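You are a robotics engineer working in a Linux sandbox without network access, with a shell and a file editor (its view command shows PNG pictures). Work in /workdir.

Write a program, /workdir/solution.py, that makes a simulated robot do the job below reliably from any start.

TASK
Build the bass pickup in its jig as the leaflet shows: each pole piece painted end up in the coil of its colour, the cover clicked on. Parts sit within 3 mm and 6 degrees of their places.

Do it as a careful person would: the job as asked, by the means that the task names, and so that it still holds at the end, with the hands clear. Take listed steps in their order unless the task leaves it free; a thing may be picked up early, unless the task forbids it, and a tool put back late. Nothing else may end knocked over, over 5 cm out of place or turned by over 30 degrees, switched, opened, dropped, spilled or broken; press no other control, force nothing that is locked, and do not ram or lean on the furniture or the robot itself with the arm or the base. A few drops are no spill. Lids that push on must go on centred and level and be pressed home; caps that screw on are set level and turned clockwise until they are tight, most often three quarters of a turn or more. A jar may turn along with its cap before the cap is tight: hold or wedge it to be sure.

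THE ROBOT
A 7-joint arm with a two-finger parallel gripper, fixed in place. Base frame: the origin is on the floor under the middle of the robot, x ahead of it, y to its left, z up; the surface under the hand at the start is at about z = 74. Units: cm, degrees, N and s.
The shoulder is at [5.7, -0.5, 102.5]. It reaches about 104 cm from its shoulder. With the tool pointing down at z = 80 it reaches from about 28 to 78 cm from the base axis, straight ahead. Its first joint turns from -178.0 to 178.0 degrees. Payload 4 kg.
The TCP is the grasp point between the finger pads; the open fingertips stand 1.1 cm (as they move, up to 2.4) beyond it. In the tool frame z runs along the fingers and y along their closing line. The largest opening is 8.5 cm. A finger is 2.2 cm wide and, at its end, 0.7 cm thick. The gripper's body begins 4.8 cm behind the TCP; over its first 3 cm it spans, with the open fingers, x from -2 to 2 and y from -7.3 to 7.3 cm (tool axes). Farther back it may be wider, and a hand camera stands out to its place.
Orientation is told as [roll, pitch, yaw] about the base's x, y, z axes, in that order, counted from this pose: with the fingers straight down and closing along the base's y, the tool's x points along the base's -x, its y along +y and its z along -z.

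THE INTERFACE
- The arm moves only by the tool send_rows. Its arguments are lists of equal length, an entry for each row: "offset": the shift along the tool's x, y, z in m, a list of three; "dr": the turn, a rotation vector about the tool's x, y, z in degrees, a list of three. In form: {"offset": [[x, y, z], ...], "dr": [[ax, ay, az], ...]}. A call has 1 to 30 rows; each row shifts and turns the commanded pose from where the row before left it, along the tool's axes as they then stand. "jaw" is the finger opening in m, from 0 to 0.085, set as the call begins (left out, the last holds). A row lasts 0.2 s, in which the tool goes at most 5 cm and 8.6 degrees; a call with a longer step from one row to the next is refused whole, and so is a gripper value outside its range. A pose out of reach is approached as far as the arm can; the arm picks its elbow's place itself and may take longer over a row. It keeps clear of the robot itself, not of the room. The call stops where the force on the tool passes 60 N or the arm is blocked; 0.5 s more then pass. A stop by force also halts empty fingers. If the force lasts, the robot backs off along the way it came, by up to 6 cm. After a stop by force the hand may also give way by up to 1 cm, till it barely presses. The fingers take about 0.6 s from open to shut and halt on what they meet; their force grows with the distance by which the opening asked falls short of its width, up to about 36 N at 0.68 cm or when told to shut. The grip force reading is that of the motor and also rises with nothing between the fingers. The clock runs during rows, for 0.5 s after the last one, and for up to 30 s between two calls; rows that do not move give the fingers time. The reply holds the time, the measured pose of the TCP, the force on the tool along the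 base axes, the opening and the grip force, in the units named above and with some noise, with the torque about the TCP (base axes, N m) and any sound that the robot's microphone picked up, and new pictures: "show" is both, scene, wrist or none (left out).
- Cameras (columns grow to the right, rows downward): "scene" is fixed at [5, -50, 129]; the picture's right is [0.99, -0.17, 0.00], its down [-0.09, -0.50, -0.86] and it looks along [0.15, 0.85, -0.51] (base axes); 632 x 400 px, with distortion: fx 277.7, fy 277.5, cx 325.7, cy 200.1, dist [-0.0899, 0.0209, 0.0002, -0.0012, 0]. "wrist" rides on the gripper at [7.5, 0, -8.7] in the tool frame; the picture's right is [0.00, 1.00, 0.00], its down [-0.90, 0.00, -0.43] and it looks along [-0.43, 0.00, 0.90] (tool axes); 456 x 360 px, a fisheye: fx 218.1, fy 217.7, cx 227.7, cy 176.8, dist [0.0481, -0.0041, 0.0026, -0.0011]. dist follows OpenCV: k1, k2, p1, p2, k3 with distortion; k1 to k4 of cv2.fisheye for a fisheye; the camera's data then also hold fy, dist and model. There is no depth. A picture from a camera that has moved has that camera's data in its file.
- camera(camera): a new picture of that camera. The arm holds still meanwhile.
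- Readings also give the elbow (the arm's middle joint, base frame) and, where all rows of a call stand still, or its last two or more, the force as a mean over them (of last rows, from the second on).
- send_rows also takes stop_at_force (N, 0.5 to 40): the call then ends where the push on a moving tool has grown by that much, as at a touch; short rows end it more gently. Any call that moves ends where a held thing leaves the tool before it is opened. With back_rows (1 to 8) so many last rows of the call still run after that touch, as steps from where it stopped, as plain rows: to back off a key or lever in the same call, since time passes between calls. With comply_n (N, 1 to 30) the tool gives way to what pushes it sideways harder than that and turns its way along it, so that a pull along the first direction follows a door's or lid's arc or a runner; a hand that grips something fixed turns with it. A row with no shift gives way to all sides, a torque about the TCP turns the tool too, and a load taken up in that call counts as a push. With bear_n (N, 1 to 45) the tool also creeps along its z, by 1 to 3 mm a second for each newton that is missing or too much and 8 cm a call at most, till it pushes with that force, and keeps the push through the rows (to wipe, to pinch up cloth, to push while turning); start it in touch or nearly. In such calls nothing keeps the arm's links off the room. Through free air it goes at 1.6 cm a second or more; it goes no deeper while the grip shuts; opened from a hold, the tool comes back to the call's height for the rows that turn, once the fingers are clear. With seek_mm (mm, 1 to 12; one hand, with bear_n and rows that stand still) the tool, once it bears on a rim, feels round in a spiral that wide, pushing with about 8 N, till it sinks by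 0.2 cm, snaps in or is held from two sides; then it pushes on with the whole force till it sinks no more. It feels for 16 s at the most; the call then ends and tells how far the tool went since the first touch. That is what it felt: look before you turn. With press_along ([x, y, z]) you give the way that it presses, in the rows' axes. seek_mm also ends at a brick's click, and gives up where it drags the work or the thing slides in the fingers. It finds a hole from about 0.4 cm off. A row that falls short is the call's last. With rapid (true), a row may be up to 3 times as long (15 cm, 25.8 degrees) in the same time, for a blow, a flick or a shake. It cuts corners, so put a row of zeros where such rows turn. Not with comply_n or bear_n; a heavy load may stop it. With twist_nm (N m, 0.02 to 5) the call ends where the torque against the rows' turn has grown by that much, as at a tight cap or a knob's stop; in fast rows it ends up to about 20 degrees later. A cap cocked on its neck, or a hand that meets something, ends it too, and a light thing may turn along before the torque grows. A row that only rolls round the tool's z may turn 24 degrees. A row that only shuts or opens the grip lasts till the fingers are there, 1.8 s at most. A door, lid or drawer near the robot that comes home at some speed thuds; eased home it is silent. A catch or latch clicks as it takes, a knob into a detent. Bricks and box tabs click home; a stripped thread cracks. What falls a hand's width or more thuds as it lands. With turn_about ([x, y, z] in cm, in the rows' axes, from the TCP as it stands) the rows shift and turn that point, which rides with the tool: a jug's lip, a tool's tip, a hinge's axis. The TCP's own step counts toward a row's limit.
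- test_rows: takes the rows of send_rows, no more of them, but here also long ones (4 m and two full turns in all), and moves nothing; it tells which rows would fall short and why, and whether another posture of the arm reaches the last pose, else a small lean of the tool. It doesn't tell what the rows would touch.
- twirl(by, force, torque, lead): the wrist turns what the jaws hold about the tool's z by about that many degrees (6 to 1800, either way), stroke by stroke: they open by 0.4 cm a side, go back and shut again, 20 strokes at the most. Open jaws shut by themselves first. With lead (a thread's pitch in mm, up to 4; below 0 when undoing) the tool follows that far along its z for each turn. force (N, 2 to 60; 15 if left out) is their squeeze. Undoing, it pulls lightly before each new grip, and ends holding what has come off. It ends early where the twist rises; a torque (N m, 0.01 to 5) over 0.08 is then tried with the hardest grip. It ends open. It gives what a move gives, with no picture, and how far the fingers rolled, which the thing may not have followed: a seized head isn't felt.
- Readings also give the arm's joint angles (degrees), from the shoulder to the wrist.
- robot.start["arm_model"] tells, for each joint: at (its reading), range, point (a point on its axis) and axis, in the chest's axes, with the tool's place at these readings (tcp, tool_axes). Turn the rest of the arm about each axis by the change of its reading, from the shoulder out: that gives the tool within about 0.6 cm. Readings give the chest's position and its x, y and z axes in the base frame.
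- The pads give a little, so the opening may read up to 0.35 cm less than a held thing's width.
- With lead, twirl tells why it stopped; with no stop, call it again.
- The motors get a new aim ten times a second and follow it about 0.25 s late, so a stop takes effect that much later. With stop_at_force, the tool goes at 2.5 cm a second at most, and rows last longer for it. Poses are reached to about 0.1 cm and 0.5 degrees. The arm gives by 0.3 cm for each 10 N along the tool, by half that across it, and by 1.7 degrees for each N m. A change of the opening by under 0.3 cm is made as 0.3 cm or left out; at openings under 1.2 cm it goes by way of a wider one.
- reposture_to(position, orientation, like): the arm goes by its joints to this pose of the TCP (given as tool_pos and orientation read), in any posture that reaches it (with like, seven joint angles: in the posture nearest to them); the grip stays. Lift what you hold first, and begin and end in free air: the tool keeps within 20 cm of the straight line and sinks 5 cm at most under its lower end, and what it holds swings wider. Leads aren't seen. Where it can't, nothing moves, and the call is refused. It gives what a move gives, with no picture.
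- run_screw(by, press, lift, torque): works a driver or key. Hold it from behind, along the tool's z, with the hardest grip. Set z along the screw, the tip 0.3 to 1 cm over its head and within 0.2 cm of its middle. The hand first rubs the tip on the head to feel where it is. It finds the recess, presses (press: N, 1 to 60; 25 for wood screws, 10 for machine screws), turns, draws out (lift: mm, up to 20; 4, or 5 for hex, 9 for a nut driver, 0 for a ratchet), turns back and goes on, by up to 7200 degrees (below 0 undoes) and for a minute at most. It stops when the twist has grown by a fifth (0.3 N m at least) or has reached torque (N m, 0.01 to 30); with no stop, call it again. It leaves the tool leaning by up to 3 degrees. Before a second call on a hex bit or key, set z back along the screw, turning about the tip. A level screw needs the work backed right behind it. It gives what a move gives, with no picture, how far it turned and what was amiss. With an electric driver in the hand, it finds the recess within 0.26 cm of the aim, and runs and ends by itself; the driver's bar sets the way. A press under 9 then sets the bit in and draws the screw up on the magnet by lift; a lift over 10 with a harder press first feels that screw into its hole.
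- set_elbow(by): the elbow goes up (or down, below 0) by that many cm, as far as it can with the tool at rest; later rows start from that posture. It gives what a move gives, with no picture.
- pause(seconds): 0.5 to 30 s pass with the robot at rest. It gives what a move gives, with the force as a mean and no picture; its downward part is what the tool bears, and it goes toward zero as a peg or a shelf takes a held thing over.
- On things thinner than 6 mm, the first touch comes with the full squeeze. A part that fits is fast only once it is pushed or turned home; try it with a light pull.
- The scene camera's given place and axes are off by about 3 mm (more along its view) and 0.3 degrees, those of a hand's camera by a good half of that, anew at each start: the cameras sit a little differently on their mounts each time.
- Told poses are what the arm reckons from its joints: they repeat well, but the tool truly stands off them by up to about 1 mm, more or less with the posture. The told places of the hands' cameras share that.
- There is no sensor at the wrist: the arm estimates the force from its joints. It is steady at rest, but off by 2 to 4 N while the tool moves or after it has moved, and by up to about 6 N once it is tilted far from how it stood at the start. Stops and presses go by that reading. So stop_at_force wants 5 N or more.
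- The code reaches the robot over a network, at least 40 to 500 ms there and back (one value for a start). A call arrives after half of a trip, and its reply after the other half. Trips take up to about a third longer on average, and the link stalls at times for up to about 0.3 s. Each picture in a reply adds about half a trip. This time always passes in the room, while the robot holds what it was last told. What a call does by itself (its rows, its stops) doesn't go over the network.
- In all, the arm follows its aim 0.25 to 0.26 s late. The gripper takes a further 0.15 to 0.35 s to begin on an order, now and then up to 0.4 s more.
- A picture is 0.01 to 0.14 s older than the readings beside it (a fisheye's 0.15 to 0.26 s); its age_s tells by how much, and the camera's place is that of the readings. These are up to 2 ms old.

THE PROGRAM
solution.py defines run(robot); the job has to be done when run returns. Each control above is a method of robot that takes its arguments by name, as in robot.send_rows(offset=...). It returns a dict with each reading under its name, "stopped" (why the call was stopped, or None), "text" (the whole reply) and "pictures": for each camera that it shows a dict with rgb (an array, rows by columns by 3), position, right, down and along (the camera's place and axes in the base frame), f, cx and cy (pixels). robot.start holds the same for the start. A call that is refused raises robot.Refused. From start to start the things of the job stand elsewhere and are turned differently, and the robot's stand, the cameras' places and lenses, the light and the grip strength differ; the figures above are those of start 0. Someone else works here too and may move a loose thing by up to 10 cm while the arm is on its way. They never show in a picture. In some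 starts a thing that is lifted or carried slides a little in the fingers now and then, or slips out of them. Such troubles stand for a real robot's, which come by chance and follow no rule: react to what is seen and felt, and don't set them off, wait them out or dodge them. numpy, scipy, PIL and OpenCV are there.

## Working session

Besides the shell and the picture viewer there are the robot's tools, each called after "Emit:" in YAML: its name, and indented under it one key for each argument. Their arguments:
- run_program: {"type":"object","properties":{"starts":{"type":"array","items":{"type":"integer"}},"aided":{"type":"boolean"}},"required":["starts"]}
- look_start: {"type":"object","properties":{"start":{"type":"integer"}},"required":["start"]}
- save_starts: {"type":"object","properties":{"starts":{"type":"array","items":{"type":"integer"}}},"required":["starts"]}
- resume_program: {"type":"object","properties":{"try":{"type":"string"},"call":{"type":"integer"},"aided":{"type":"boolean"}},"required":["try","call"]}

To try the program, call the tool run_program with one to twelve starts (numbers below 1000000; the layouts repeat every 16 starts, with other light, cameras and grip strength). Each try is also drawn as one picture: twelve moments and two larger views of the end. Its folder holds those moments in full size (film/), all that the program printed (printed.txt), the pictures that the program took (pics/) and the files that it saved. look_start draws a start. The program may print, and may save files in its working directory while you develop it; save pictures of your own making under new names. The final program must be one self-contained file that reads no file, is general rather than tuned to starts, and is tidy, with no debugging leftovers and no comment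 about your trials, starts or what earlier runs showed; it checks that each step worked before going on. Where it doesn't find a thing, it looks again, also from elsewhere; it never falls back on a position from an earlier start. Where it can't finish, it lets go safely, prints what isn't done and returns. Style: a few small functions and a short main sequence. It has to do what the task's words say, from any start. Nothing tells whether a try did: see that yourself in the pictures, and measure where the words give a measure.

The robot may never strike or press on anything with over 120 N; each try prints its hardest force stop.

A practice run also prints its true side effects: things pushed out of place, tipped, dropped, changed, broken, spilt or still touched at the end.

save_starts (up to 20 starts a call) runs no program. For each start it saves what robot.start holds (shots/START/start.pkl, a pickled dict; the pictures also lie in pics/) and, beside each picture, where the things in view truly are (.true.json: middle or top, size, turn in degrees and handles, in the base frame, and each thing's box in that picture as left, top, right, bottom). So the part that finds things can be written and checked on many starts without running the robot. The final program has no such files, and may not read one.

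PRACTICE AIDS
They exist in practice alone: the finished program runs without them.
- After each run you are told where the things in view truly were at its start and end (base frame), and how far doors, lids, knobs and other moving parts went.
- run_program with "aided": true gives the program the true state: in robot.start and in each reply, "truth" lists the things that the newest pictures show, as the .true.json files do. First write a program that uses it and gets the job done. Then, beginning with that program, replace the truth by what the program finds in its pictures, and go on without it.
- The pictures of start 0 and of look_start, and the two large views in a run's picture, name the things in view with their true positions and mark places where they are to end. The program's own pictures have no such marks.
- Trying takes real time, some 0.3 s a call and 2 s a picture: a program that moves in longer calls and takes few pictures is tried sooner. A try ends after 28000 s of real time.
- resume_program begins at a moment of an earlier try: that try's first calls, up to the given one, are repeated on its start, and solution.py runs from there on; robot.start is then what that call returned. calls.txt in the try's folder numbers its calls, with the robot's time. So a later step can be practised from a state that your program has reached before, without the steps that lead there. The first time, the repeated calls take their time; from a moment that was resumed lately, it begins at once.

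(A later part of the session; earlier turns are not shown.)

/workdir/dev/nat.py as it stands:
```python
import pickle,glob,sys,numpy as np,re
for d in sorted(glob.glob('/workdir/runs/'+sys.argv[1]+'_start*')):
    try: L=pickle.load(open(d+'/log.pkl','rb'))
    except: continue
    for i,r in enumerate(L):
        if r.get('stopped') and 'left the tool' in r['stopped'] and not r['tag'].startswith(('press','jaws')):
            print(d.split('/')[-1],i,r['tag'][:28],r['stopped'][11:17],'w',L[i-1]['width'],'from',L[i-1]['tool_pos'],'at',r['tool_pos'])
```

Emit:
run_program:
  starts: [224,225,226,227,228,229,230,231,232,233,234,235]
  aided: true

```text
start 224: the program ran to its end; ended at 795 s after 338 calls; force stops 0; side effects: none; picture: runs/046_start224/film.png
truly, at the start (base frame, cm): red pickup coil middle [64.3, -24.6, 75.5], turned -80.0 degrees; red tipped pole piece middle [68.1, 20.1, 75.8], turned -90.0 degrees; red tipped pole piece middle [68.1, 8.1, 75.8], turned -90.0 degrees; red tipped pole piece middle [74.1, 16.1, 75.8], turned -90.0 degrees; red tipped pole piece middle [74.1, 12.1, 75.8], turned -90.0 degrees; blue pickup coil middle [69.5, -27.5, 75.5], turned -86.0 degrees; blue tipped pole piece middle [68.1, 16.1, 75.8], turned -90.0 degrees; blue tipped pole piece middle [68.1, 12.1, 75.8], turned -90.0 degrees; blue tipped pole piece middle [74.1, 20.1, 75.8], turned -90.0 degrees; blue tipped pole piece middle [74.1, 8.1, 75.8], turned -90.0 degrees; pickup cover middle [75.5, -23.1, 75.6], turned -84.0 degrees; pickup base plate middle [71.0, -7.0, 77.2], turned -90.0 degrees; coil board middle [71.0, -27.0, 74.4], turned -90.0 degrees; pickup jig middle [71.0, -7.0, 75.6], turned -90.0 degrees
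truly, at the end (base frame, cm): red tipped pole piece middle [70.0, -4.2, 77.9], turned -89.0 degrees; red tipped pole piece middle [70.0, -6.1, 77.9], turned -88.0 degrees; red tipped pole piece middle [69.9, -8.0, 77.9], turned -162.0 degrees; red tipped pole piece middle [69.9, -10.0, 77.9], turned -90.0 degrees; blue pickup coil middle [72.2, -7.1, 77.6], turned -90.0 degrees; blue tipped pole piece middle [72.3, -4.2, 77.9], turned -88.0 degrees; blue tipped pole piece middle [72.2, -6.1, 77.9], turned -89.0 degrees; blue tipped pole piece middle [72.2, -8.1, 77.9], turned -89.0 degrees; blue tipped pole piece middle [72.2, -10.0, 77.9], turned -90.0 degrees; pickup cover middle [71.0, -7.1, 77.8], turned -90.0 degrees; pickup base plate middle [71.0, -7.1, 77.2], turned -90.0 degrees; pickup jig middle [71.0, -7.0, 75.6], turned -90.0 degrees; pole rack middle [71.1, 14.1, 74.7], turned -90.0 degrees; pickup leaflet middle [96.7, -6.2, 87.3], turned -89.0 degrees; coil board middle [71.0, -27.0, 74.4], turned -90.0 degrees
seeks 3 sounds [(334, 'snap')] [(36, 'carry_in', 'the held thing left the tool'), (163, 'set_pole', 'the held thing left the tool'), (192, 'set_down', 'the held thing left the tool'), (335, 'press_cover', 'the held thing left the tool')] cpu 49

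start 225: the program ran to its end; ended at 476 s after 226 calls; force stops 0; side effects: none; picture: runs/046_start225/film.png
truly, at the start (base frame, cm): red pickup coil middle [60.1, -13.3, 75.1], turned 174.0 degrees; red tipped pole piece middle [63.8, 25.7, 75.8], turned -95.0 degrees; red tipped pole piece middle [62.7, 13.7, 75.8], turned -95.0 degrees; red tipped pole piece middle [69.4, 21.1, 75.8], turned -95.0 degrees; red tipped pole piece middle [69.1, 17.2, 75.8], turned -95.0 degrees; blue pickup coil middle [58.5, -21.3, 75.5], turned 35.0 degrees; blue tipped pole piece middle [63.5, 21.7, 75.8], turned -95.0 degrees; blue tipped pole piece middle [63.1, 17.7, 75.8], turned -95.0 degrees; blue tipped pole piece middle [69.8, 25.1, 75.8], turned -95.0 degrees; blue tipped pole piece middle [68.7, 13.2, 75.8], turned -95.0 degrees; pickup cover middle [73.4, -17.7, 75.6], turned -30.0 degrees; pickup base plate middle [66.0, -2.0, 77.2], turned -90.0 degrees; pickup jig middle [66.0, -2.0, 75.6], turned -90.0 degrees; coil board middle [66.0, -22.0, 74.4], turned -90.0 degrees; pickup leaflet middle [91.2, -4.1, 87.3], turned -93.0 degrees; pole rack middle [66.3, 19.4, 74.7], turned -95.0 degrees
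truly, at the end (base frame, cm): red pickup coil middle [64.9, -2.0, 77.6], turned 91.0 degrees; red tipped pole piece middle [64.9, -1.1, 77.9], turned -105.0 degrees; red tipped pole piece middle [64.8, 0.9, 77.9], turned -105.0 degrees; red tipped pole piece middle [64.9, -4.9, 77.9], turned -106.0 degrees; red tipped pole piece middle [64.9, -3.0, 77.9], turned -106.0 degrees; blue pickup coil middle [67.1, -2.0, 77.6], turned -90.0 degrees; blue tipped pole piece middle [67.2, -1.1, 77.9], turned -105.0 degrees; blue tipped pole piece middle [67.1, 0.9, 77.9], turned -105.0 degrees; blue tipped pole piece middle [67.1, -4.9, 77.9], turned -106.0 degrees; blue tipped pole piece middle [67.2, -3.0, 77.9], turned -105.0 degrees; pickup cover middle [66.0, -2.0, 77.8], turned -90.0 degrees; pickup base plate middle [66.0, -2.0, 77.2], turned -90.0 degrees; pickup jig middle [66.0, -2.0, 75.6], turned -90.0 degrees; pole rack middle [66.3, 19.4, 74.7], turned -95.0 degrees; pickup leaflet middle [91.2, -4.1, 87.3], turned -93.0 degrees; coil board middle [66.4, -23.0, 74.4], turned -87.0 degrees
seeks 3 sounds [(223, 'snap')] [] cpu 47

start 226: the program ran to its end; ended at 472 s after 219 calls; force stops 0; side effects: none; picture: runs/046_start226/film.png
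truly, at the start (base frame, cm): red pickup coil middle [54.9, -8.6, 75.1], turned -140.0 degrees; red tipped pole piece middle [63.0, 30.0, 75.8], turned -90.0 degrees; red tipped pole piece middle [63.0, 18.0, 75.8], turned -90.0 degrees; red tipped pole piece middle [69.0, 26.0, 75.8], turned -90.0 degrees; red tipped pole piece middle [69.0, 22.0, 75.8], turned -90.0 degrees; blue pickup coil middle [73.0, -16.9, 75.5], turned 139.0 degrees; blue tipped pole piece middle [63.0, 26.0, 75.8], turned -90.0 degrees; blue tipped pole piece middle [63.0, 22.0, 75.8], turned -90.0 degrees; blue tipped pole piece middle [69.0, 30.0, 75.8], turned -90.0 degrees; blue tipped pole piece middle [69.0, 18.0, 75.8], turned -90.0 degrees; pickup cover middle [66.0, -9.3, 75.5], turned 179.0 degrees; pickup base plate middle [66.0, 3.0, 77.2], turned -90.0 degrees; pickup jig middle [66.0, 3.0, 75.6], turned -90.0 degrees; coil board middle [66.0, -17.0, 74.4], turned -90.0 degrees; pole rack middle [66.0, 24.0, 74.7], turned -90.0 degrees; pickup leaflet middle [90.8, 4.4, 87.3], turned -95.0 degrees
truly, at the end (base frame, cm): red pickup coil middle [64.9, 2.9, 77.6], turned 90.0 degrees; red tipped pole piece middle [65.0, 5.8, 77.9], turned -90.0 degrees; red tipped pole piece middle [64.9, 3.9, 77.9], turned -90.0 degrees; red tipped pole piece middle [64.9, 2.0, 77.9], turned -90.0 degrees; red tipped pole piece middle [65.0, 0.0, 78.0], turned -91.0 degrees; blue pickup coil middle [67.2, 2.9, 77.6], turned 90.0 degrees; blue tipped pole piece middle [67.2, 5.8, 77.9], turned -91.0 degrees; blue tipped pole piece middle [67.2, 3.9, 77.9], turned -90.0 degrees; blue tipped pole piece middle [67.2, 1.9, 77.9], turned -91.0 degrees; blue tipped pole piece middle [67.2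, 0.0, 77.9], turned -91.0 degrees; pickup cover middle [66.1, 2.9, 77.8], turned 89.0 degrees; pickup base plate middle [66.1, 2.9, 77.2], turned -90.0 degrees; pickup jig middle [66.0, 3.0, 75.6], turned -90.0 degrees; pole rack middle [66.0, 24.0, 74.7], turned -90.0 degrees; pickup leaflet middle [90.8, 4.4, 87.3], turned -95.0 degrees; coil board middle [66.0, -17.0, 74.4], turned -90.0 degrees
seeks 4 sounds [(216, 'snap')] [(186, 'drag', 'the force on the tool change')] cpu 44

start 227: the program ran to its end; ended at 595 s after 297 calls; force stops 0; side effects: none; picture: runs/046_start227/film.png
truly, at the start (base frame, cm): red pickup coil middle [57.2, -8.8, 75.5], turned 115.0 degrees; red tipped pole piece middle [63.7, 36.1, 75.8], turned -94.0 degrees; red tipped pole piece middle [63.0, 24.1, 75.8], turned -94.0 degrees; red tipped pole piece middle [69.5, 31.7, 75.8], turned -94.0 degrees; red tipped pole piece middle [69.2, 27.7, 75.8], turned -94.0 degrees; blue pickup coil middle [66.5, -11.3, 75.5], turned -63.0 degrees; blue tipped pole piece middle [63.5, 32.1, 75.8], turned -94.0 degrees; blue tipped pole piece middle [63.2, 28.1, 75.8], turned -94.0 degrees; blue tipped pole piece middle [69.7, 35.7, 75.8], turned -94.0 degrees; pickup cover middle [75.1, -7.4, 75.6], turned 72.0 degrees; coil board middle [66.0, -12.0, 74.4], turned -90.0 degrees; pickup base plate middle [66.0, 8.0, 77.2], turned -90.0 degrees; pickup jig middle [66.0, 8.0, 75.6], turned -90.0 degrees
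truly, at the end (base frame, cm): red pickup coil middle [64.9, 7.9, 77.6], turned 89.0 degrees; red tipped pole piece middle [64.9, 8.8, 77.9], turned -103.0 degrees; red tipped pole piece middle [65.0, 10.8, 77.9], turned -101.0 degrees; red tipped pole piece middle [64.9, 5.0, 77.9], turned -102.0 degrees; red tipped pole piece middle [64.9, 6.9, 77.9], turned -101.0 degrees; blue pickup coil middle [67.2, 7.9, 77.6], turned -90.0 degrees; blue tipped pole piece middle [67.2, 8.9, 77.9], turned -100.0 degrees; blue tipped pole piece middle [67.3, 10.8, 77.9], turned -101.0 degrees; blue tipped pole piece middle [67.2, 5.0, 77.9], turned -101.0 degrees; blue tipped pole piece middle [67.2, 6.9, 77.9], turned 136.0 degrees; pickup cover middle [66.0, 7.9, 77.8], turned 90.0 degrees; pickup base plate middle [66.0, 7.9, 77.2], turned -90.0 degrees; pickup jig middle [66.0, 8.0, 75.6], turned -90.0 degrees; pole rack middle [66.3, 29.9, 74.7], turned -94.0 degrees; pickup leaflet middle [90.6, 10.3, 87.3], turned -88.0 degrees; coil board middle [66.0, -12.0, 74.4], turned -90.0 degrees
seeks 0 sounds [(294, 'snap')] [(95, 'set_pole', 'the held thing left the tool')] cpu 35

start 228: the program ran to its end; ended at 429 s after 213 calls; force stops 0; side effects: none; picture: runs/046_start228/film.png
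truly, at the start (base frame, cm): red pickup coil middle [58.7, -30.0, 75.5], turned 125.0 degrees; red tipped pole piece middle [63.0, 20.0, 75.8], turned -90.0 degrees; red tipped pole piece middle [63.0, 8.0, 75.8], turned -90.0 degrees; red tipped pole piece middle [69.0, 16.0, 75.8], turned -90.0 degrees; red tipped pole piece middle [69.0, 12.0, 75.8], turned -90.0 degrees; blue pickup coil middle [54.4, -19.8, 75.3], turned -175.0 degrees; blue tipped pole piece middle [63.0, 16.0, 75.8], turned -90.0 degrees; blue tipped pole piece middle [63.0, 12.0, 75.8], turned -90.0 degrees; blue tipped pole piece middle [69.0, 20.0, 75.8], turned -90.0 degrees; blue tipped pole piece middle [69.0, 8.0, 75.8], turned -90.0 degrees; pickup cover middle [71.3, -24.2, 75.6], turned 88.0 degrees; pickup base plate middle [66.0, -7.0, 77.2], turned -90.0 degrees; pickup jig middle [66.0, -7.0, 75.6], turned -90.0 degrees; pole rack middle [66.0, 14.0, 74.7], turned -90.0 degrees; coil board middle [66.0, -27.0, 74.4], turned -90.0 degrees
truly, at the end (base frame, cm): red pickup coil middle [64.9, -7.0, 77.6], turned 91.0 degrees; red tipped pole piece middle [64.9, -4.2, 77.9], turned -90.0 degrees; red tipped pole piece middle [64.9, -6.0, 77.9], turned -90.0 degrees; red tipped pole piece middle [64.9, -8.0, 77.9], turned -90.0 degrees; red tipped pole piece middle [65.0, -9.9, 77.9], turned -90.0 degrees; blue pickup coil middle [67.2, -7.1, 77.6], turned 91.0 degrees; blue tipped pole piece middle [67.2, -4.2, 77.9], turned -90.0 degrees; blue tipped pole piece middle [67.2, -6.1, 77.9], turned -90.0 degrees; blue tipped pole piece middle [67.2, -8.0, 77.9], turned -90.0 degrees; blue tipped pole piece middle [67.3, -9.9, 77.9], turned -91.0 degrees; pickup cover middle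 [66.0, -7.1, 77.8], turned 90.0 degrees; pickup base plate middle [66.0, -7.1, 77.2], turned -90.0 degrees; pickup jig middle [66.0, -7.0, 75.6], turned -90.0 degrees; pole rack middle [66.0, 14.0, 74.7], turned -90.0 degrees; pickup leaflet middle [89.6, -15.2, 87.3], turned -92.0 degrees; coil board middle [66.0, -27.0, 74.4], turned -90.0 degrees
seeks 1 sounds [(209, 'snap')] [(210, 'press_cover', 'the held thing left the tool')] cpu 21

start 229: the program ran to its end; ended at 453 s after 202 calls; force stops 0; side effects: none; picture: runs/046_start229/film.png
truly, at the start (base frame, cm): red pickup coil middle [63.5, -16.5, 75.5], turned -94.0 degrees; red tipped pole piece middle [69.1, 31.1, 75.8], turned -96.0 degrees; red tipped pole piece middle [67.9, 19.1, 75.8], turned -96.0 degrees; red tipped pole piece middle [74.7, 26.5, 75.8], turned -96.0 degrees; red tipped pole piece middle [74.3, 22.5, 75.8], turned -96.0 degrees; blue pickup coil middle [69.5, -17.5, 75.5], turned -86.0 degrees; blue tipped pole piece middle [68.7, 27.1, 75.8], turned -96.0 degrees; blue tipped pole piece middle [68.3, 23.1, 75.8], turned -96.0 degrees; blue tipped pole piece middle [75.1, 30.5, 75.8], turned -96.0 degrees; blue tipped pole piece middle [73.9, 18.5, 75.8], turned -96.0 degrees; pickup cover middle [77.0, -17.0, 75.6], turned -95.0 degrees; coil board middle [71.0, -17.0, 74.4], turned -90.0 degrees; pickup base plate middle [71.0, 3.0, 77.2], turned -90.0 degrees
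truly, at the end (base frame, cm): red pickup coil middle [69.9, 3.0, 77.6], turned -90.0 degrees; red tipped pole piece middle [69.9, 3.9, 77.9], turned -107.0 degrees; red tipped pole piece middle [70.0, 5.9, 77.9], turned -111.0 degrees; red tipped pole piece middle [70.0, 0.0, 77.9], turned -108.0 degrees; red tipped pole piece middle [69.9, 2.0, 77.9], turned -109.0 degrees; blue pickup coil middle [72.2, 3.0, 77.6], turned -90.0 degrees; blue tipped pole piece middle [72.2, 4.0, 77.9], turned -109.0 degrees; blue tipped pole piece middle [72.2, 5.9, 77.9], turned -106.0 degrees; blue tipped pole piece middle [72.2, 0.1, 77.9], turned -108.0 degrees; blue tipped pole piece middle [72.2, 2.0, 77.9], turned -109.0 degrees; pickup cover middle [71.0, 3.0, 77.8], turned -90.0 degrees; pickup base plate middle [71.0, 3.0, 77.2], turned -90.0 degrees; pickup jig middle [71.0, 3.0, 75.6], turned -90.0 degrees; pole rack middle [71.5, 24.8, 74.7], turned -96.0 degrees; pickup leaflet middle [94.7, 0.3, 87.3], turned -87.0 degrees; coil board middle [71.0, -17.0, 74.4], turned -90.0 degrees
seeks 1 sounds [(198, 'snap')] [(199, 'press_cover', 'the held thing left the tool')] cpu 21

start 230: the program ran to its end; ended at 459 s after 223 calls; force stops 0; side effects: none; picture: runs/046_start230/film.png
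truly, at the start (base frame, cm): red pickup coil middle [63.5, -31.5, 75.5], turned -94.0 degrees; blue pickup coil middle [69.5, -32.5, 75.5], turned -86.0 degrees; pickup cover middle [77.4, -35.1, 75.6], turned 60.0 degrees; t-shirt middle [69.8, 35.5, 75.1], its own corners (two of the hem, then the upper outer ends) [[85.5, 40.0, 74.9], [85.5, 30.8, 75.0], [75.3, 25.5, 75.0], [75.3, 45.6, 75.0]], the middle of its top edge [88.1, 35.5, 74.2], 29% lying open; pole rack middle [71.0, 9.0, 74.7], turned -90.0 degrees
truly, at the end (base frame, cm): red pickup coil middle [69.9, -12.0, 77.6], turned -90.0 degrees; red tipped pole piece middle [69.9, -11.0, 77.9], turned -76.0 degrees; red tipped pole piece middle [69.9, -9.1, 77.9], turned -91.0 degrees; red tipped pole piece middle [69.9, -14.9, 77.9], turned -91.0 degrees; red tipped pole piece middle [69.9, -13.0, 77.9], turned -90.0 degrees; blue pickup coil middle [72.2, -12.0, 77.6], turned -90.0 degrees; blue tipped pole piece middle [72.2, -11.0, 77.9], turned -91.0 degrees; blue tipped pole piece middle [72.2, -9.1, 77.9], turned -90.0 degrees; blue tipped pole piece middle [72.2, -14.8, 77.9], turned -90.0 degrees; blue tipped pole piece middle [72.2, -12.9, 77.9], turned -90.0 degrees; pickup cover middle [71.0, -12.0, 77.8], turned 90.0 degrees; pickup base plate middle [71.0, -12.0, 77.2], turned -90.0 degrees; pickup jig middle [71.0, -12.0, 75.6], turned -90.0 degrees; pole rack middle [71.0, 9.0, 74.7], turned -90.0 degrees; pickup leaflet middle [93.5, -10.2, 87.3], turned -90.0 degrees; coil board middle [71.0, -32.0, 74.4], turned -90.0 degrees
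seeks 7 sounds [(220, 'snap')] [(187, 'drag', 'the force on the tool change')] cpu 37

start 231: the program ran to its end; ended at 414 s after 205 calls; force stops 0; side effects: none; picture: runs/046_start231/film.png
truly, at the start (base frame, cm): red pickup coil middle [53.5, -31.5, 75.5], turned -94.0 degrees; red tipped pole piece middle [58.0, 15.0, 75.8], turned -90.0 degrees; red tipped pole piece middle [58.0, 3.0, 75.8], turned -90.0 degrees; red tipped pole piece middle [64.0, 11.0, 75.8], turned -90.0 degrees; red tipped pole piece middle [64.0, 7.0, 75.8], turned -90.0 degrees; blue pickup coil middle [59.5, -32.5, 75.5], turned -86.0 degrees; blue tipped pole piece middle [58.0, 11.0, 75.8], turned -90.0 degrees; blue tipped pole piece middle [58.0, 7.0, 75.8], turned -90.0 degrees; blue tipped pole piece middle [64.0, 15.0, 75.8], turned -90.0 degrees; blue tipped pole piece middle [64.0, 3.0, 75.8], turned -90.0 degrees; pickup cover middle [67.0, -32.0, 75.6], turned -95.0 degrees; pickup base plate middle [61.0, -12.0, 77.2], turned -90.0 degrees; coil board middle [61.0, -32.0, 74.4], turned -90.0 degrees; pickup jig middle [61.0, -12.0, 75.6], turned -90.0 degrees; pickup leaflet middle [84.8, -19.6, 87.3], turned -87.0 degrees; pole rack middle [61.0, 9.0, 74.7], turned -90.0 degrees
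truly, at the end (base frame, cm): red pickup coil middle [59.9, -12.0, 77.6], turned -90.0 degrees; red tipped pole piece middle [59.9, -9.1, 77.9], turned -91.0 degrees; red tipped pole piece middle [59.9, -11.1, 77.9], turned -90.0 degrees; red tipped pole piece middle [59.9, -13.0, 77.9], turned -90.0 degrees; red tipped pole piece middle [59.9, -14.9, 77.9], turned -91.0 degrees; blue pickup coil middle [62.2, -12.1, 77.6], turned -90.0 degrees; blue tipped pole piece middle [62.2, -9.2, 77.9], turned -91.0 degrees; blue tipped pole piece middle [62.2, -11.1, 77.9], turned -90.0 degrees; blue tipped pole piece middle [62.2, -13.0, 77.9], turned -90.0 degrees; blue tipped pole piece middle [62.2, -15.0, 77.9], turned -90.0 degrees; pickup cover middle [61.1, -12.0, 77.8], turned -90.0 degrees; pickup base plate middle [61.1, -12.0, 77.2], turned -90.0 degrees; pickup jig middle [61.0, -12.0, 75.6], turned -90.0 degrees; pole rack middle [61.0, 9.0, 74.7], turned -90.0 degrees; pickup leaflet middle [84.8, -19.6, 87.3], turned -87.0 degrees; coil board middle [61.0, -32.0, 74.4], turned -90.0 degrees
seeks 1 sounds [(202, 'snap')] [] cpu 21

start 232: the program ran to its end; ended at 418 s after 207 calls; force stops 0; side effects: none; picture: runs/046_start232/film.png
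truly, at the start (base frame, cm): red pickup coil middle [58.5, -16.5, 75.5], turned -94.0 degrees; red tipped pole piece middle [63.0, 30.0, 75.8], turned -90.0 degrees; red tipped pole piece middle [63.0, 18.0, 75.8], turned -90.0 degrees; red tipped pole piece middle [69.0, 26.0, 75.8], turned -90.0 degrees; red tipped pole piece middle [69.0, 22.0, 75.8], turned -90.0 degrees; blue pickup coil middle [64.5, -17.5, 75.5], turned -86.0 degrees; blue tipped pole piece middle [63.0, 26.0, 75.8], turned -90.0 degrees; blue tipped pole piece middle [63.0, 22.0, 75.8], turned -90.0 degrees; blue tipped pole piece middle [69.0, 30.0, 75.8], turned -90.0 degrees; blue tipped pole piece middle [69.0, 18.0, 75.8], turned -90.0 degrees; pickup cover middle [73.8, -15.3, 75.6], turned -83.0 degrees; coil board middle [66.0, -17.0, 74.4], turned -90.0 degrees
truly, at the end (base frame, cm): red pickup coil middle [64.9, 3.0, 77.6], turned -90.0 degrees; red tipped pole piece middle [64.9, 4.0, 77.9], turned -90.0 degrees; red tipped pole piece middle [64.9, 5.9, 77.9], turned -90.0 degrees; red tipped pole piece middle [64.9, 0.1, 77.9], turned -90.0 degrees; red tipped pole piece middle [64.9, 2.1, 77.9], turned -68.0 degrees; blue pickup coil middle [67.2, 3.0, 77.6], turned -91.0 degrees; blue tipped pole piece middle [67.2, 3.9, 77.9], turned -90.0 degrees; blue tipped pole piece middle [67.2, 5.9, 77.9], turned -90.0 degrees; blue tipped pole piece middle [67.1, 0.1, 77.9], turned -90.0 degrees; blue tipped pole piece middle [67.2, 2.0, 77.9], turned -90.0 degrees; pickup cover middle [66.0, 3.0, 77.8], turned -90.0 degrees; pickup base plate middle [66.0, 3.0, 77.2], turned -90.0 degrees; pickup jig middle [66.0, 3.0, 75.6], turned -90.0 degrees; pole rack middle [66.0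, 24.0, 74.7], turned -90.0 degrees; pickup leaflet middle [91.2, 1.1, 87.3], turned -89.0 degrees; coil board middle [66.0, -17.0, 74.4], turned -90.0 degrees
seeks 0 sounds [(203, 'snap')] [(204, 'press_cover', 'the held thing left the tool')] cpu 23

start 233: the program ran to its end; ended at 462 s after 210 calls; force stops 0; side effects: none; picture: runs/046_start233/film.png
truly, at the start (base frame, cm): red pickup coil middle [54.2, -22.8, 75.5], turned 26.0 degrees; blue pickup coil middle [60.9, -13.7, 75.2], turned -10.0 degrees; pickup cover middle [67.1, -24.9, 75.6], turned -49.0 degrees
truly, at the end (base frame, cm): red pickup coil middle [59.9, -2.1, 77.6], turned -90.0 degrees; red tipped pole piece middle [59.9, -1.1, 77.9], turned -91.0 degrees; red tipped pole piece middle [60.0, 0.8, 77.9], turned -90.0 degrees; red tipped pole piece middle [60.0, -5.0, 77.9], turned -92.0 degrees; red tipped pole piece middle [59.9, -3.0, 77.9], turned -92.0 degrees; blue pickup coil middle [62.2, -2.1, 77.6], turned -91.0 degrees; blue tipped pole piece middle [62.2, -1.1, 77.9], turned -90.0 degrees; blue tipped pole piece middle [62.2, 0.9, 77.9], turned -90.0 degrees; blue tipped pole piece middle [62.2, -3.0, 77.9], turned -90.0 degrees; blue tipped pole piece middle [62.1, -5.0, 77.9], turned -89.0 degrees; pickup cover middle [61.0, -2.1, 77.8], turned -90.0 degrees; pickup base plate middle [61.0, -2.1, 77.2], turned -90.0 degrees; pickup jig middle [61.0, -2.0, 75.6], turned -90.0 degrees; pole rack middle [61.0, 18.9, 74.7], turned -90.0 degrees; pickup leaflet middle [85.3, -7.9, 87.3], turned -84.0 degrees; coil board middle [61.0, -22.0, 74.4], turned -90.0 degrees
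seeks 1 sounds [(206, 'snap')] [(207, 'press_cover', 'the held thing left the tool')] cpu 22

start 234: the program ran to its end; ended at 460 s after 213 calls; force stops 0; side effects: none; picture: runs/046_start234/film.png
truly, at the start (base frame, cm): red pickup coil middle [54.7, -15.0, 75.4], turned -161.0 degrees; blue pickup coil middle [66.4, -13.6, 75.2], turned 160.0 degrees; pickup cover middle [73.7, -25.1, 75.6], turned -87.0 degrees
truly, at the end (base frame, cm): red pickup coil middle [64.9, -2.0, 77.6], turned 90.0 degrees; red tipped pole piece middle [64.9, 0.9, 77.9], turned -90.0 degrees; red tipped pole piece middle [64.9, -1.0, 77.9], turned -90.0 degrees; red tipped pole piece middle [64.9, -3.0, 77.9], turned -90.0 degrees; red tipped pole piece middle [64.9, -4.9, 77.9], turned -90.0 degrees; blue pickup coil middle [67.1, -2.1, 77.6], turned 89.0 degrees; blue tipped pole piece middle [67.1, 0.9, 77.9], turned -72.0 degrees; blue tipped pole piece middle [67.1, -1.1, 77.9], turned -86.0 degrees; blue tipped pole piece middle [67.1, -3.0, 77.9], turned -88.0 degrees; blue tipped pole piece middle [67.1, -4.9, 77.9], turned -90.0 degrees; pickup cover middle [66.0, -2.0, 77.8], turned -90.0 degrees; pickup base plate middle [66.0, -2.0, 77.2], turned -90.0 degrees; pickup jig middle [66.0, -2.0, 75.6], turned -90.0 degrees; pole rack middle [65.9, 19.0, 74.7], turned -90.0 degrees; pickup leaflet middle [90.7, -4.0, 87.3], turned -85.0 degrees; coil board middle [66.0, -22.0, 74.4], turned -90.0 degrees
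seeks 3 sounds [(210, 'snap')] [] cpu 22

start 235: the program ran to its end; ended at 385 s after 206 calls; force stops 0; side effects: none; picture: runs/046_start235/film.png
truly, at the start (base frame, cm): red pickup coil middle [53.5, -26.5, 75.5], turned -94.0 degrees; red tipped pole piece middle [57.5, 8.7, 75.8], turned -93.0 degrees; blue pickup coil middle [58.3, -20.5, 75.5], turned -101.0 degrees; blue tipped pole piece middle [57.9, 16.7, 75.8], turned -93.0 degrees; blue tipped pole piece middle [57.7, 12.7, 75.8], turned -93.0 degrees; pickup cover middle [66.6, -22.4, 75.6], turned -123.0 degrees; pickup base plate middle [61.0, -7.0, 77.2], turned -90.0 degrees; pickup jig middle [61.0, -7.0, 75.6], turned -90.0 degrees; pole rack middle [60.8, 14.5, 74.7], turned -93.0 degrees
truly, at the end (base frame, cm): red pickup coil middle [59.9, -7.0, 77.6], turned -89.0 degrees; red tipped pole piece middle [59.8, -6.0, 77.9], turned -99.0 degrees; red tipped pole piece middle [59.8, -4.0, 77.9], turned -99.0 degrees; red tipped pole piece middle [59.9, -9.8, 77.9], turned -99.0 degrees; red tipped pole piece middle [59.9, -8.0, 77.9], turned -99.0 degrees; blue pickup coil middle [62.2, -7.0, 77.6], turned -90.0 degrees; blue tipped pole piece middle [62.1, -6.0, 77.9], turned -99.0 degrees; blue tipped pole piece middle [62.1, -4.1, 77.9], turned -98.0 degrees; blue tipped pole piece middle [62.2, -9.9, 77.9], turned -100.0 degrees; blue tipped pole piece middle [62.2, -7.9, 77.9], turned -98.0 degrees; pickup cover middle [61.0, -7.0, 77.8], turned 90.0 degrees; pickup base plate middle [61.0, -7.0, 77.2], turned -90.0 degrees; pickup jig middle [61.0, -7.0, 75.6], turned -90.0 degrees; pole rack middle [60.8, 14.5, 74.7], turned -93.0 degrees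; pickup leaflet middle [84.4, -15.0, 87.3], turned -89.0 degrees; coil board middle [61.0, -27.0, 74.4], turned -90.0 degrees
seeks 1 sounds [(203, 'snap')] [] cpu 21
```

```bash
cd /workdir && cp dev/sol.py solution.py && cd dev && python judge.py 046 | cut -c1-200; grep -c "insert  -> False" ../runs/046_*/trace.txt | sed 's/.*start//' | tr '\n' ' '; python nat.py 046
```

```text
046_start224 OK 11 t=795 calls 339 slips [(36, 'build', 2.07), (163, 'fill_coil', 0.96), (192, 'stand_up', 0.93)] snap [(334, 21.0)] seeks 3 miss 0 ins- 2 oor 0 []
046_start225 OK 11 t=476 calls 227 slips [] snap [(223, 20.6)] seeks 3 miss 0 ins- 0 oor 0 []
046_start226 OK 11 t=472 calls 220 slips [] snap [(216, 16.7)] seeks 4 miss 0 ins- 0 oor 0 []
046_start227 OK 11 t=595 calls 298 slips [(95, 'fill_coil', 0.96)] snap [(294, 16.7)] seeks 0 miss 0 ins- 0 oor 0 []
046_start228 OK 11 t=428 calls 214 slips [] snap [(209, 21.1)] seeks 1 miss 0 ins- 0 oor 0 []
046_start229 OK 11 t=452 calls 203 slips [] snap [(198, 20.8)] seeks 1 miss 0 ins- 0 oor 0 []
046_start230 OK 11 t=458 calls 224 slips [] snap [(220, 15.3)] seeks 7 miss 0 ins- 0 oor 0 []
046_start231 OK 11 t=414 calls 206 slips [] snap [(202, 18.8)] seeks 1 miss 0 ins- 0 oor 0 []
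046_start232 OK 11 t=417 calls 208 slips [] snap [(203, 26.2)] seeks 0 miss 0 ins- 0 oor 0 []
046_start233 OK 11 t=462 calls 211 slips [] snap [(206, 23.6)] seeks 1 miss 0 ins- 0 oor 0 []
046_start234 OK 11 t=459 calls 214 slips [] snap [(210, 21.3)] seeks 3 miss 0 ins- 0 oor 0 []
046_start235 OK 11 t=384 calls 207 slips [] snap [(203, 18.2)] seeks 1 miss 0 ins- 0 oor 0 []
224/trace.txt:2 225/trace.txt:0 226/trace.txt:0 227/trace.txt:0 228/trace.txt:0 229/trace.txt:0 230/trace.txt:0 231/trace.txt:0 232/trace.txt:0 233/trace.txt:0 234/trace.txt:0 235/trace.txt:0 046_start224 36 carry_in<mount_coil<build row 3: w 2.07 from [64.4, -24.59, 78.18] at [64.41, -24.58, 80.67]
046_start224 163 set_pole<fill_coil<fill_coil row 5: w 0.96 from [74.05, 16.18, 83.2] at [71.58, 1.61, 83.29]
046_start224 192 set_down<move_pole<stand_up row 9: w 0.93 from [74.34, 8.72, 83.3] at [62.2, 4.85, 83.27]
046_start227 95 set_pole<fill_coil<fill_coil row 3: w 0.96 from [68.84, 23.57, 83.24] at [68.07, 16.09, 83.25]
```

Emit:
run_program:
  starts: [1004,1005,1006,1007,1008,1009,1010,1011]
  aided: false

```text
start 1004: the program ran to its end; ended at 464 s after 221 calls; force stops 0; side effects: none; picture: runs/047_start1004/film.png
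truly, at the start (base frame, cm): red pickup coil middle [63.5, -26.5, 75.5], turned -94.0 degrees; red tipped pole piece middle [68.0, 20.0, 75.8], turned -90.0 degrees; blue pickup coil middle [69.5, -27.5, 75.5], turned -86.0 degrees; blue tipped pole piece middle [68.0, 12.0, 75.8], turned -90.0 degrees; blue tipped pole piece middle [74.0, 20.0, 75.8], turned -90.0 degrees; pickup cover middle [79.8, -25.2, 75.6], turned 95.0 degrees
truly, at the end (base frame, cm): red pickup coil middle [69.9, -7.0, 77.6], turned -90.0 degrees; red tipped pole piece middle [69.9, -4.1, 77.9], turned -89.0 degrees; red tipped pole piece middle [69.9, -6.0, 77.9], turned -87.0 degrees; red tipped pole piece middle [69.9, -7.9, 77.9], turned -89.0 degrees; red tipped pole piece middle [69.9, -9.9, 77.9], turned -90.0 degrees; blue pickup coil middle [72.2, -7.0, 77.6], turned -90.0 degrees; blue tipped pole piece middle [72.2, -4.1, 77.9], turned -70.0 degrees; blue tipped pole piece middle [72.1, -6.0, 77.9], turned -90.0 degrees; blue tipped pole piece middle [72.2, -7.9, 77.9], turned -90.0 degrees; blue tipped pole piece middle [72.2, -9.9, 77.9], turned -74.0 degrees; pickup cover middle [71.0, -7.0, 77.8], turned 90.0 degrees; pickup base plate middle [71.0, -7.0, 77.2], turned -90.0 degrees; pickup jig middle [71.0, -7.0, 75.6], turned -90.0 degrees; pole rack middle [70.9, 14.0, 74.7], turned -90.0 degrees; pickup leaflet middle [96.1, -9.5, 87.3], turned -90.0 degrees; coil board middle [71.0, -27.0, 74.4], turned -90.0 degrees

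start 1005: the program ran to its end; ended at 384 s after 203 calls; force stops 0; side effects: none; picture: runs/047_start1005/film.png
truly, at the start (base frame, cm): red pickup coil middle [54.9, -10.4, 75.4], turned -158.0 degrees; blue pickup coil middle [64.5, -17.5, 75.5], turned -86.0 degrees; pickup cover middle [73.9, -14.8, 75.6], turned -124.0 degrees; pole rack middle [66.0, 24.6, 74.7], turned -92.0 degrees; pickup base plate middle [66.0, 3.0, 77.2], turned -90.0 degrees
truly, at the end (base frame, cm): red pickup coil middle [64.9, 3.0, 77.6], turned 91.0 degrees; red tipped pole piece middle [64.9, 4.0, 77.9], turned -95.0 degrees; red tipped pole piece middle [64.9, 5.9, 77.9], turned -95.0 degrees; red tipped pole piece middle [65.0, 0.1, 77.9], turned -96.0 degrees; red tipped pole piece middle [64.9, 2.0, 77.9], turned -95.0 degrees; blue pickup coil middle [67.2, 2.9, 77.6], turned -90.0 degrees; blue tipped pole piece middle [67.2, 3.9, 77.9], turned -95.0 degrees; blue tipped pole piece middle [67.2, 5.8, 77.9], turned -95.0 degrees; blue tipped pole piece middle [67.2, 0.0, 77.9], turned -94.0 degrees; blue tipped pole piece middle [67.2, 2.0, 77.9], turned -94.0 degrees; pickup cover middle [66.0, 3.0, 77.8], turned 90.0 degrees; pickup base plate middle [66.0, 3.0, 77.2], turned -90.0 degrees; pickup jig middle [66.0, 3.0, 75.6], turned -90.0 degrees; pole rack middle [66.0, 24.6, 74.7], turned -92.0 degrees; pickup leaflet middle [90.3, 8.8, 87.3], turned -91.0 degrees; coil board middle [66.0, -17.0, 74.4], turned -90.0 degrees

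start 1006: the program ran to its end; ended at 442 s after 207 calls; force stops 0; side effects: none; picture: runs/047_start1006/film.png
truly, at the start (base frame, cm): red pickup coil middle [52.9, -26.8, 75.5], turned -91.0 degrees; blue pickup coil middle [59.2, -21.2, 75.5], turned 98.0 degrees; pickup cover middle [66.8, -29.0, 75.6], turned 1.0 degrees; pole rack middle [61.0, 14.0, 74.7], turned -90.0 degrees; pickup base plate middle [61.0, -7.0, 77.2], turned -90.0 degrees; pickup jig middle [61.0, -7.0, 75.6], turned -90.0 degrees
truly, at the end (base frame, cm): red pickup coil middle [59.9, -7.1, 77.6], turned -89.0 degrees; red tipped pole piece middle [59.9, -4.2, 77.9], turned -90.0 degrees; red tipped pole piece middle [59.9, -6.1, 77.9], turned -90.0 degrees; red tipped pole piece middle [60.0, -8.1, 77.9], turned -90.0 degrees; red tipped pole piece middle [60.0, -10.0, 77.9], turned -90.0 degrees; blue pickup coil middle [62.2, -7.1, 77.6], turned 90.0 degrees; blue tipped pole piece middle [62.2, -4.2, 77.9], turned -90.0 degrees; blue tipped pole piece middle [62.2, -6.1, 77.9], turned -90.0 degrees; blue tipped pole piece middle [62.2, -8.1, 77.9], turned -90.0 degrees; blue tipped pole piece middle [62.2, -10.0, 77.9], turned -90.0 degrees; pickup cover middle [61.1, -7.0, 77.8], turned -90.0 degrees; pickup base plate middle [61.1, -7.0, 77.2], turned -90.0 degrees; pickup jig middle [61.0, -7.0, 75.6], turned -90.0 degrees; pole rack middle [61.0, 14.0, 74.7], turned -90.0 degrees; pickup leaflet middle [84.8, -16.7, 87.3], turned -87.0 degrees; coil board middle [60.4, -26.9, 74.4], turned -87.0 degrees

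start 1007: the program ran to its end; ended at 422 s after 209 calls; force stops 0; side effects: none; picture: runs/047_start1007/film.png
truly, at the start (base frame, cm): red pickup coil middle [52.2, -15.6, 75.5], turned 82.0 degrees; blue pickup coil middle [59.5, -12.5, 75.5], turned -86.0 degrees; pickup cover middle [69.6, -12.9, 75.6], turned 98.0 degrees; pickup base plate middle [61.0, 8.0, 77.2], turned -90.0 degrees; pickup jig middle [61.0, 8.0, 75.6], turned -90.0 degrees; pole rack middle [61.0, 29.0, 74.7], turned -90.0 degrees
truly, at the end (base frame, cm): red tipped pole piece middle [59.9, 10.8, 77.9], turned -91.0 degrees; red tipped pole piece middle [59.9, 8.9, 77.9], turned -95.0 degrees; red tipped pole piece middle [59.9, 5.0, 77.9], turned -90.0 degrees; red tipped pole piece middle [59.9, 7.0, 77.9], turned -91.0 degrees; blue pickup coil middle [62.2, 7.9, 77.6], turned -90.0 degrees; blue tipped pole piece middle [62.2, 10.8, 77.9], turned -90.0 degrees; blue tipped pole piece middle [62.2, 8.9, 77.9], turned -90.0 degrees; blue tipped pole piece middle [62.1, 7.0, 77.9], turned -89.0 degrees; blue tipped pole piece middle [62.2, 5.0, 77.9], turned -89.0 degrees; pickup cover middle [61.0, 7.9, 77.8], turned 90.0 degrees; pickup base plate middle [61.0, 7.9, 77.2], turned -90.0 degrees; pickup jig middle [61.0, 8.0, 75.6], turned -90.0 degrees; pole rack middle [61.0, 29.0, 74.7], turned -90.0 degrees; pickup leaflet middle [85.5, 5.1, 87.3], turned -93.0 degrees; coil board middle [61.0, -12.0, 74.4], turned -90.0 degrees

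start 1008: the program ran to its end; ended at 404 s after 169 calls; force stops 0; side effects: none; picture: runs/047_start1008/film.png
truly, at the start (base frame, cm): red pickup coil middle [64.3, -24.6, 75.5], turned -80.0 degrees; blue pickup coil middle [69.5, -27.5, 75.5], turned -86.0 degrees; pickup cover middle [75.5, -23.1, 75.6], turned -84.0 degrees; pole rack middle [71.1, 14.1, 74.7], turned -90.0 degrees
truly, at the end (base frame, cm): red pickup coil middle [59.5, -25.5, 75.1], turned -90.0 degrees; blue pickup coil middle [72.1, -7.0, 77.6], turned -90.0 degrees; pickup cover middle [75.7, -23.1, 75.6], turned -84.0 degrees; coil board middle [71.4, -27.0, 74.4], turned -90.0 degrees; pickup base plate middle [71.0, -7.0, 77.2], turned -90.0 degrees; pickup jig middle [71.0, -7.0, 75.6], turned -90.0 degrees; pole rack middle [71.1, 14.1, 74.7], turned -90.0 degrees; pickup leaflet middle [96.7, -6.2, 87.3], turned -89.0 degrees
Not finished: the red coil does not sit on its pins. The steps from there on are not done.

start 1009: the program ran to its end; ended at 440 s after 214 calls; force stops 0; side effects: none; picture: runs/047_start1009/film.png
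truly, at the start (base frame, cm): red pickup coil middle [60.1, -13.3, 75.1], turned 174.0 degrees; blue pickup coil middle [58.5, -21.3, 75.5], turned 35.0 degrees; pickup cover middle [73.4, -17.7, 75.6], turned -30.0 degrees; pole rack middle [66.3, 19.4, 74.7], turned -95.0 degrees; t-shirt middle [64.8, 45.5, 75.1], its own corners (two of the hem, then the upper outer ends) [[80.5, 50.0, 74.9], [80.5, 40.8, 75.0], [70.3, 35.5, 75.0], [70.3, 55.6, 75.0]], the middle of its top edge [83.1, 45.5, 74.2], 29% lying open
truly, at the end (base frame, cm): red pickup coil middle [64.9, -2.0, 77.6], turned 89.0 degrees; red tipped pole piece middle [64.9, -1.1, 77.9], turned -106.0 degrees; red tipped pole piece middle [64.9, 0.8, 77.9], turned -105.0 degrees; red tipped pole piece middle [64.8, -5.0, 77.9], turned -106.0 degrees; red tipped pole piece middle [64.9, -3.0, 77.9], turned -106.0 degrees; blue pickup coil middle [67.2, -2.0, 77.6], turned -91.0 degrees; blue tipped pole piece middle [67.2, -1.0, 77.9], turned -104.0 degrees; blue tipped pole piece middle [67.2, 0.9, 77.9], turned -108.0 degrees; blue tipped pole piece middle [67.1, -4.9, 77.9], turned -106.0 degrees; blue tipped pole piece middle [67.2, -3.0, 77.9], turned -106.0 degrees; pickup cover middle [66.0, -2.0, 77.8], turned -90.0 degrees; pickup base plate middle [66.0, -2.0, 77.2], turned -90.0 degrees; pickup jig middle [66.0, -2.0, 75.6], turned -90.0 degrees; pole rack middle [66.3, 19.4, 74.7], turned -95.0 degrees; pickup leaflet middle [91.2, -4.1, 87.3], turned -93.0 degrees; coil board middle [66.0, -22.0, 74.4], turned -90.0 degrees

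start 1010: the program ran to its end; ended at 433 s after 220 calls; force stops 0; side effects: none; picture: runs/047_start1010/film.png
truly, at the start (base frame, cm): red pickup coil middle [54.9, -8.6, 75.1], turned -140.0 degrees; red tipped pole piece middle [63.0, 30.0, 75.8], turned -90.0 degrees; red tipped pole piece middle [63.0, 18.0, 75.8], turned -90.0 degrees; red tipped pole piece middle [69.0, 26.0, 75.8], turned -90.0 degrees; red tipped pole piece middle [69.0, 22.0, 75.8], turned -90.0 degrees; blue pickup coil middle [73.0, -16.9, 75.5], turned 139.0 degrees; blue tipped pole piece middle [63.0, 26.0, 75.8], turned -90.0 degrees; blue tipped pole piece middle [63.0, 22.0, 75.8], turned -90.0 degrees; blue tipped pole piece middle [69.0, 30.0, 75.8], turned -90.0 degrees; blue tipped pole piece middle [69.0, 18.0, 75.8], turned -90.0 degrees; pickup cover middle [66.0, -9.3, 75.5], turned 179.0 degrees; coil board middle [66.0, -17.0, 74.4], turned -90.0 degrees
truly, at the end (base frame, cm): red pickup coil middle [64.9, 3.0, 77.6], turned 90.0 degrees; red tipped pole piece middle [64.8, 5.9, 77.9], turned -90.0 degrees; red tipped pole piece middle [64.8, 3.9, 77.9], turned -90.0 degrees; red tipped pole piece middle [64.8, 2.0, 77.9], turned -131.0 degrees; red tipped pole piece middle [64.8, 0.1, 77.9], turned -91.0 degrees; blue pickup coil middle [67.1, 3.0, 77.6], turned 90.0 degrees; blue tipped pole piece middle [67.1, 5.8, 77.9], turned -90.0 degrees; blue tipped pole piece middle [67.1, 3.9, 77.9], turned -90.0 degrees; blue tipped pole piece middle [67.1, 2.0, 77.9], turned -91.0 degrees; blue tipped pole piece middle [67.1, 0.1, 77.9], turned -90.0 degrees; pickup cover middle [66.0, 3.0, 77.8], turned 90.0 degrees; pickup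 base plate middle [66.0, 3.0, 77.2], turned -90.0 degrees; pickup jig middle [66.0, 3.0, 75.6], turned -90.0 degrees; pole rack middle [66.0, 23.9, 74.7], turned -90.0 degrees; pickup leaflet middle [90.8, 4.4, 87.3], turned -95.0 degrees; coil board middle [66.0, -17.0, 74.4], turned -90.0 degrees

start 1011: the program ran to its end; ended at 463 s after 210 calls; force stops 0; side effects: none; picture: runs/047_start1011/film.png
truly, at the start (base frame, cm): red pickup coil middle [57.2, -8.8, 75.5], turned 115.0 degrees; blue pickup coil middle [66.5, -11.3, 75.5], turned -63.0 degrees; pickup cover middle [75.1, -7.4, 75.6], turned 72.0 degrees
truly, at the end (base frame, cm): red pickup coil middle [64.9, 7.9, 77.6], turned 91.0 degrees; red tipped pole piece middle [64.9, 8.9, 77.9], turned -102.0 degrees; red tipped pole piece middle [64.9, 10.8, 77.9], turned -103.0 degrees; red tipped pole piece middle [64.9, 5.1, 77.9], turned -104.0 degrees; red tipped pole piece middle [64.9, 6.9, 77.9], turned -103.0 degrees; blue pickup coil middle [67.1, 8.0, 77.6], turned -90.0 degrees; blue tipped pole piece middle [67.1, 8.9, 77.9], turned -101.0 degrees; blue tipped pole piece middle [67.1, 10.8, 77.9], turned -103.0 degrees; blue tipped pole piece middle [67.1, 5.0, 77.9], turned -100.0 degrees; blue tipped pole piece middle [67.1, 7.0, 77.9], turned -104.0 degrees; pickup cover middle [66.0, 7.9, 77.8], turned 90.0 degrees; pickup base plate middle [66.0, 7.9, 77.2], turned -90.0 degrees; pickup jig middle [66.0, 8.0, 75.6], turned -90.0 degrees; pole rack middle [66.3, 29.9, 74.7], turned -94.0 degrees; pickup leaflet middle [90.6, 10.3, 87.3], turned -88.0 degrees; coil board middle [66.0, -12.0, 74.4], turned -90.0 degrees
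```

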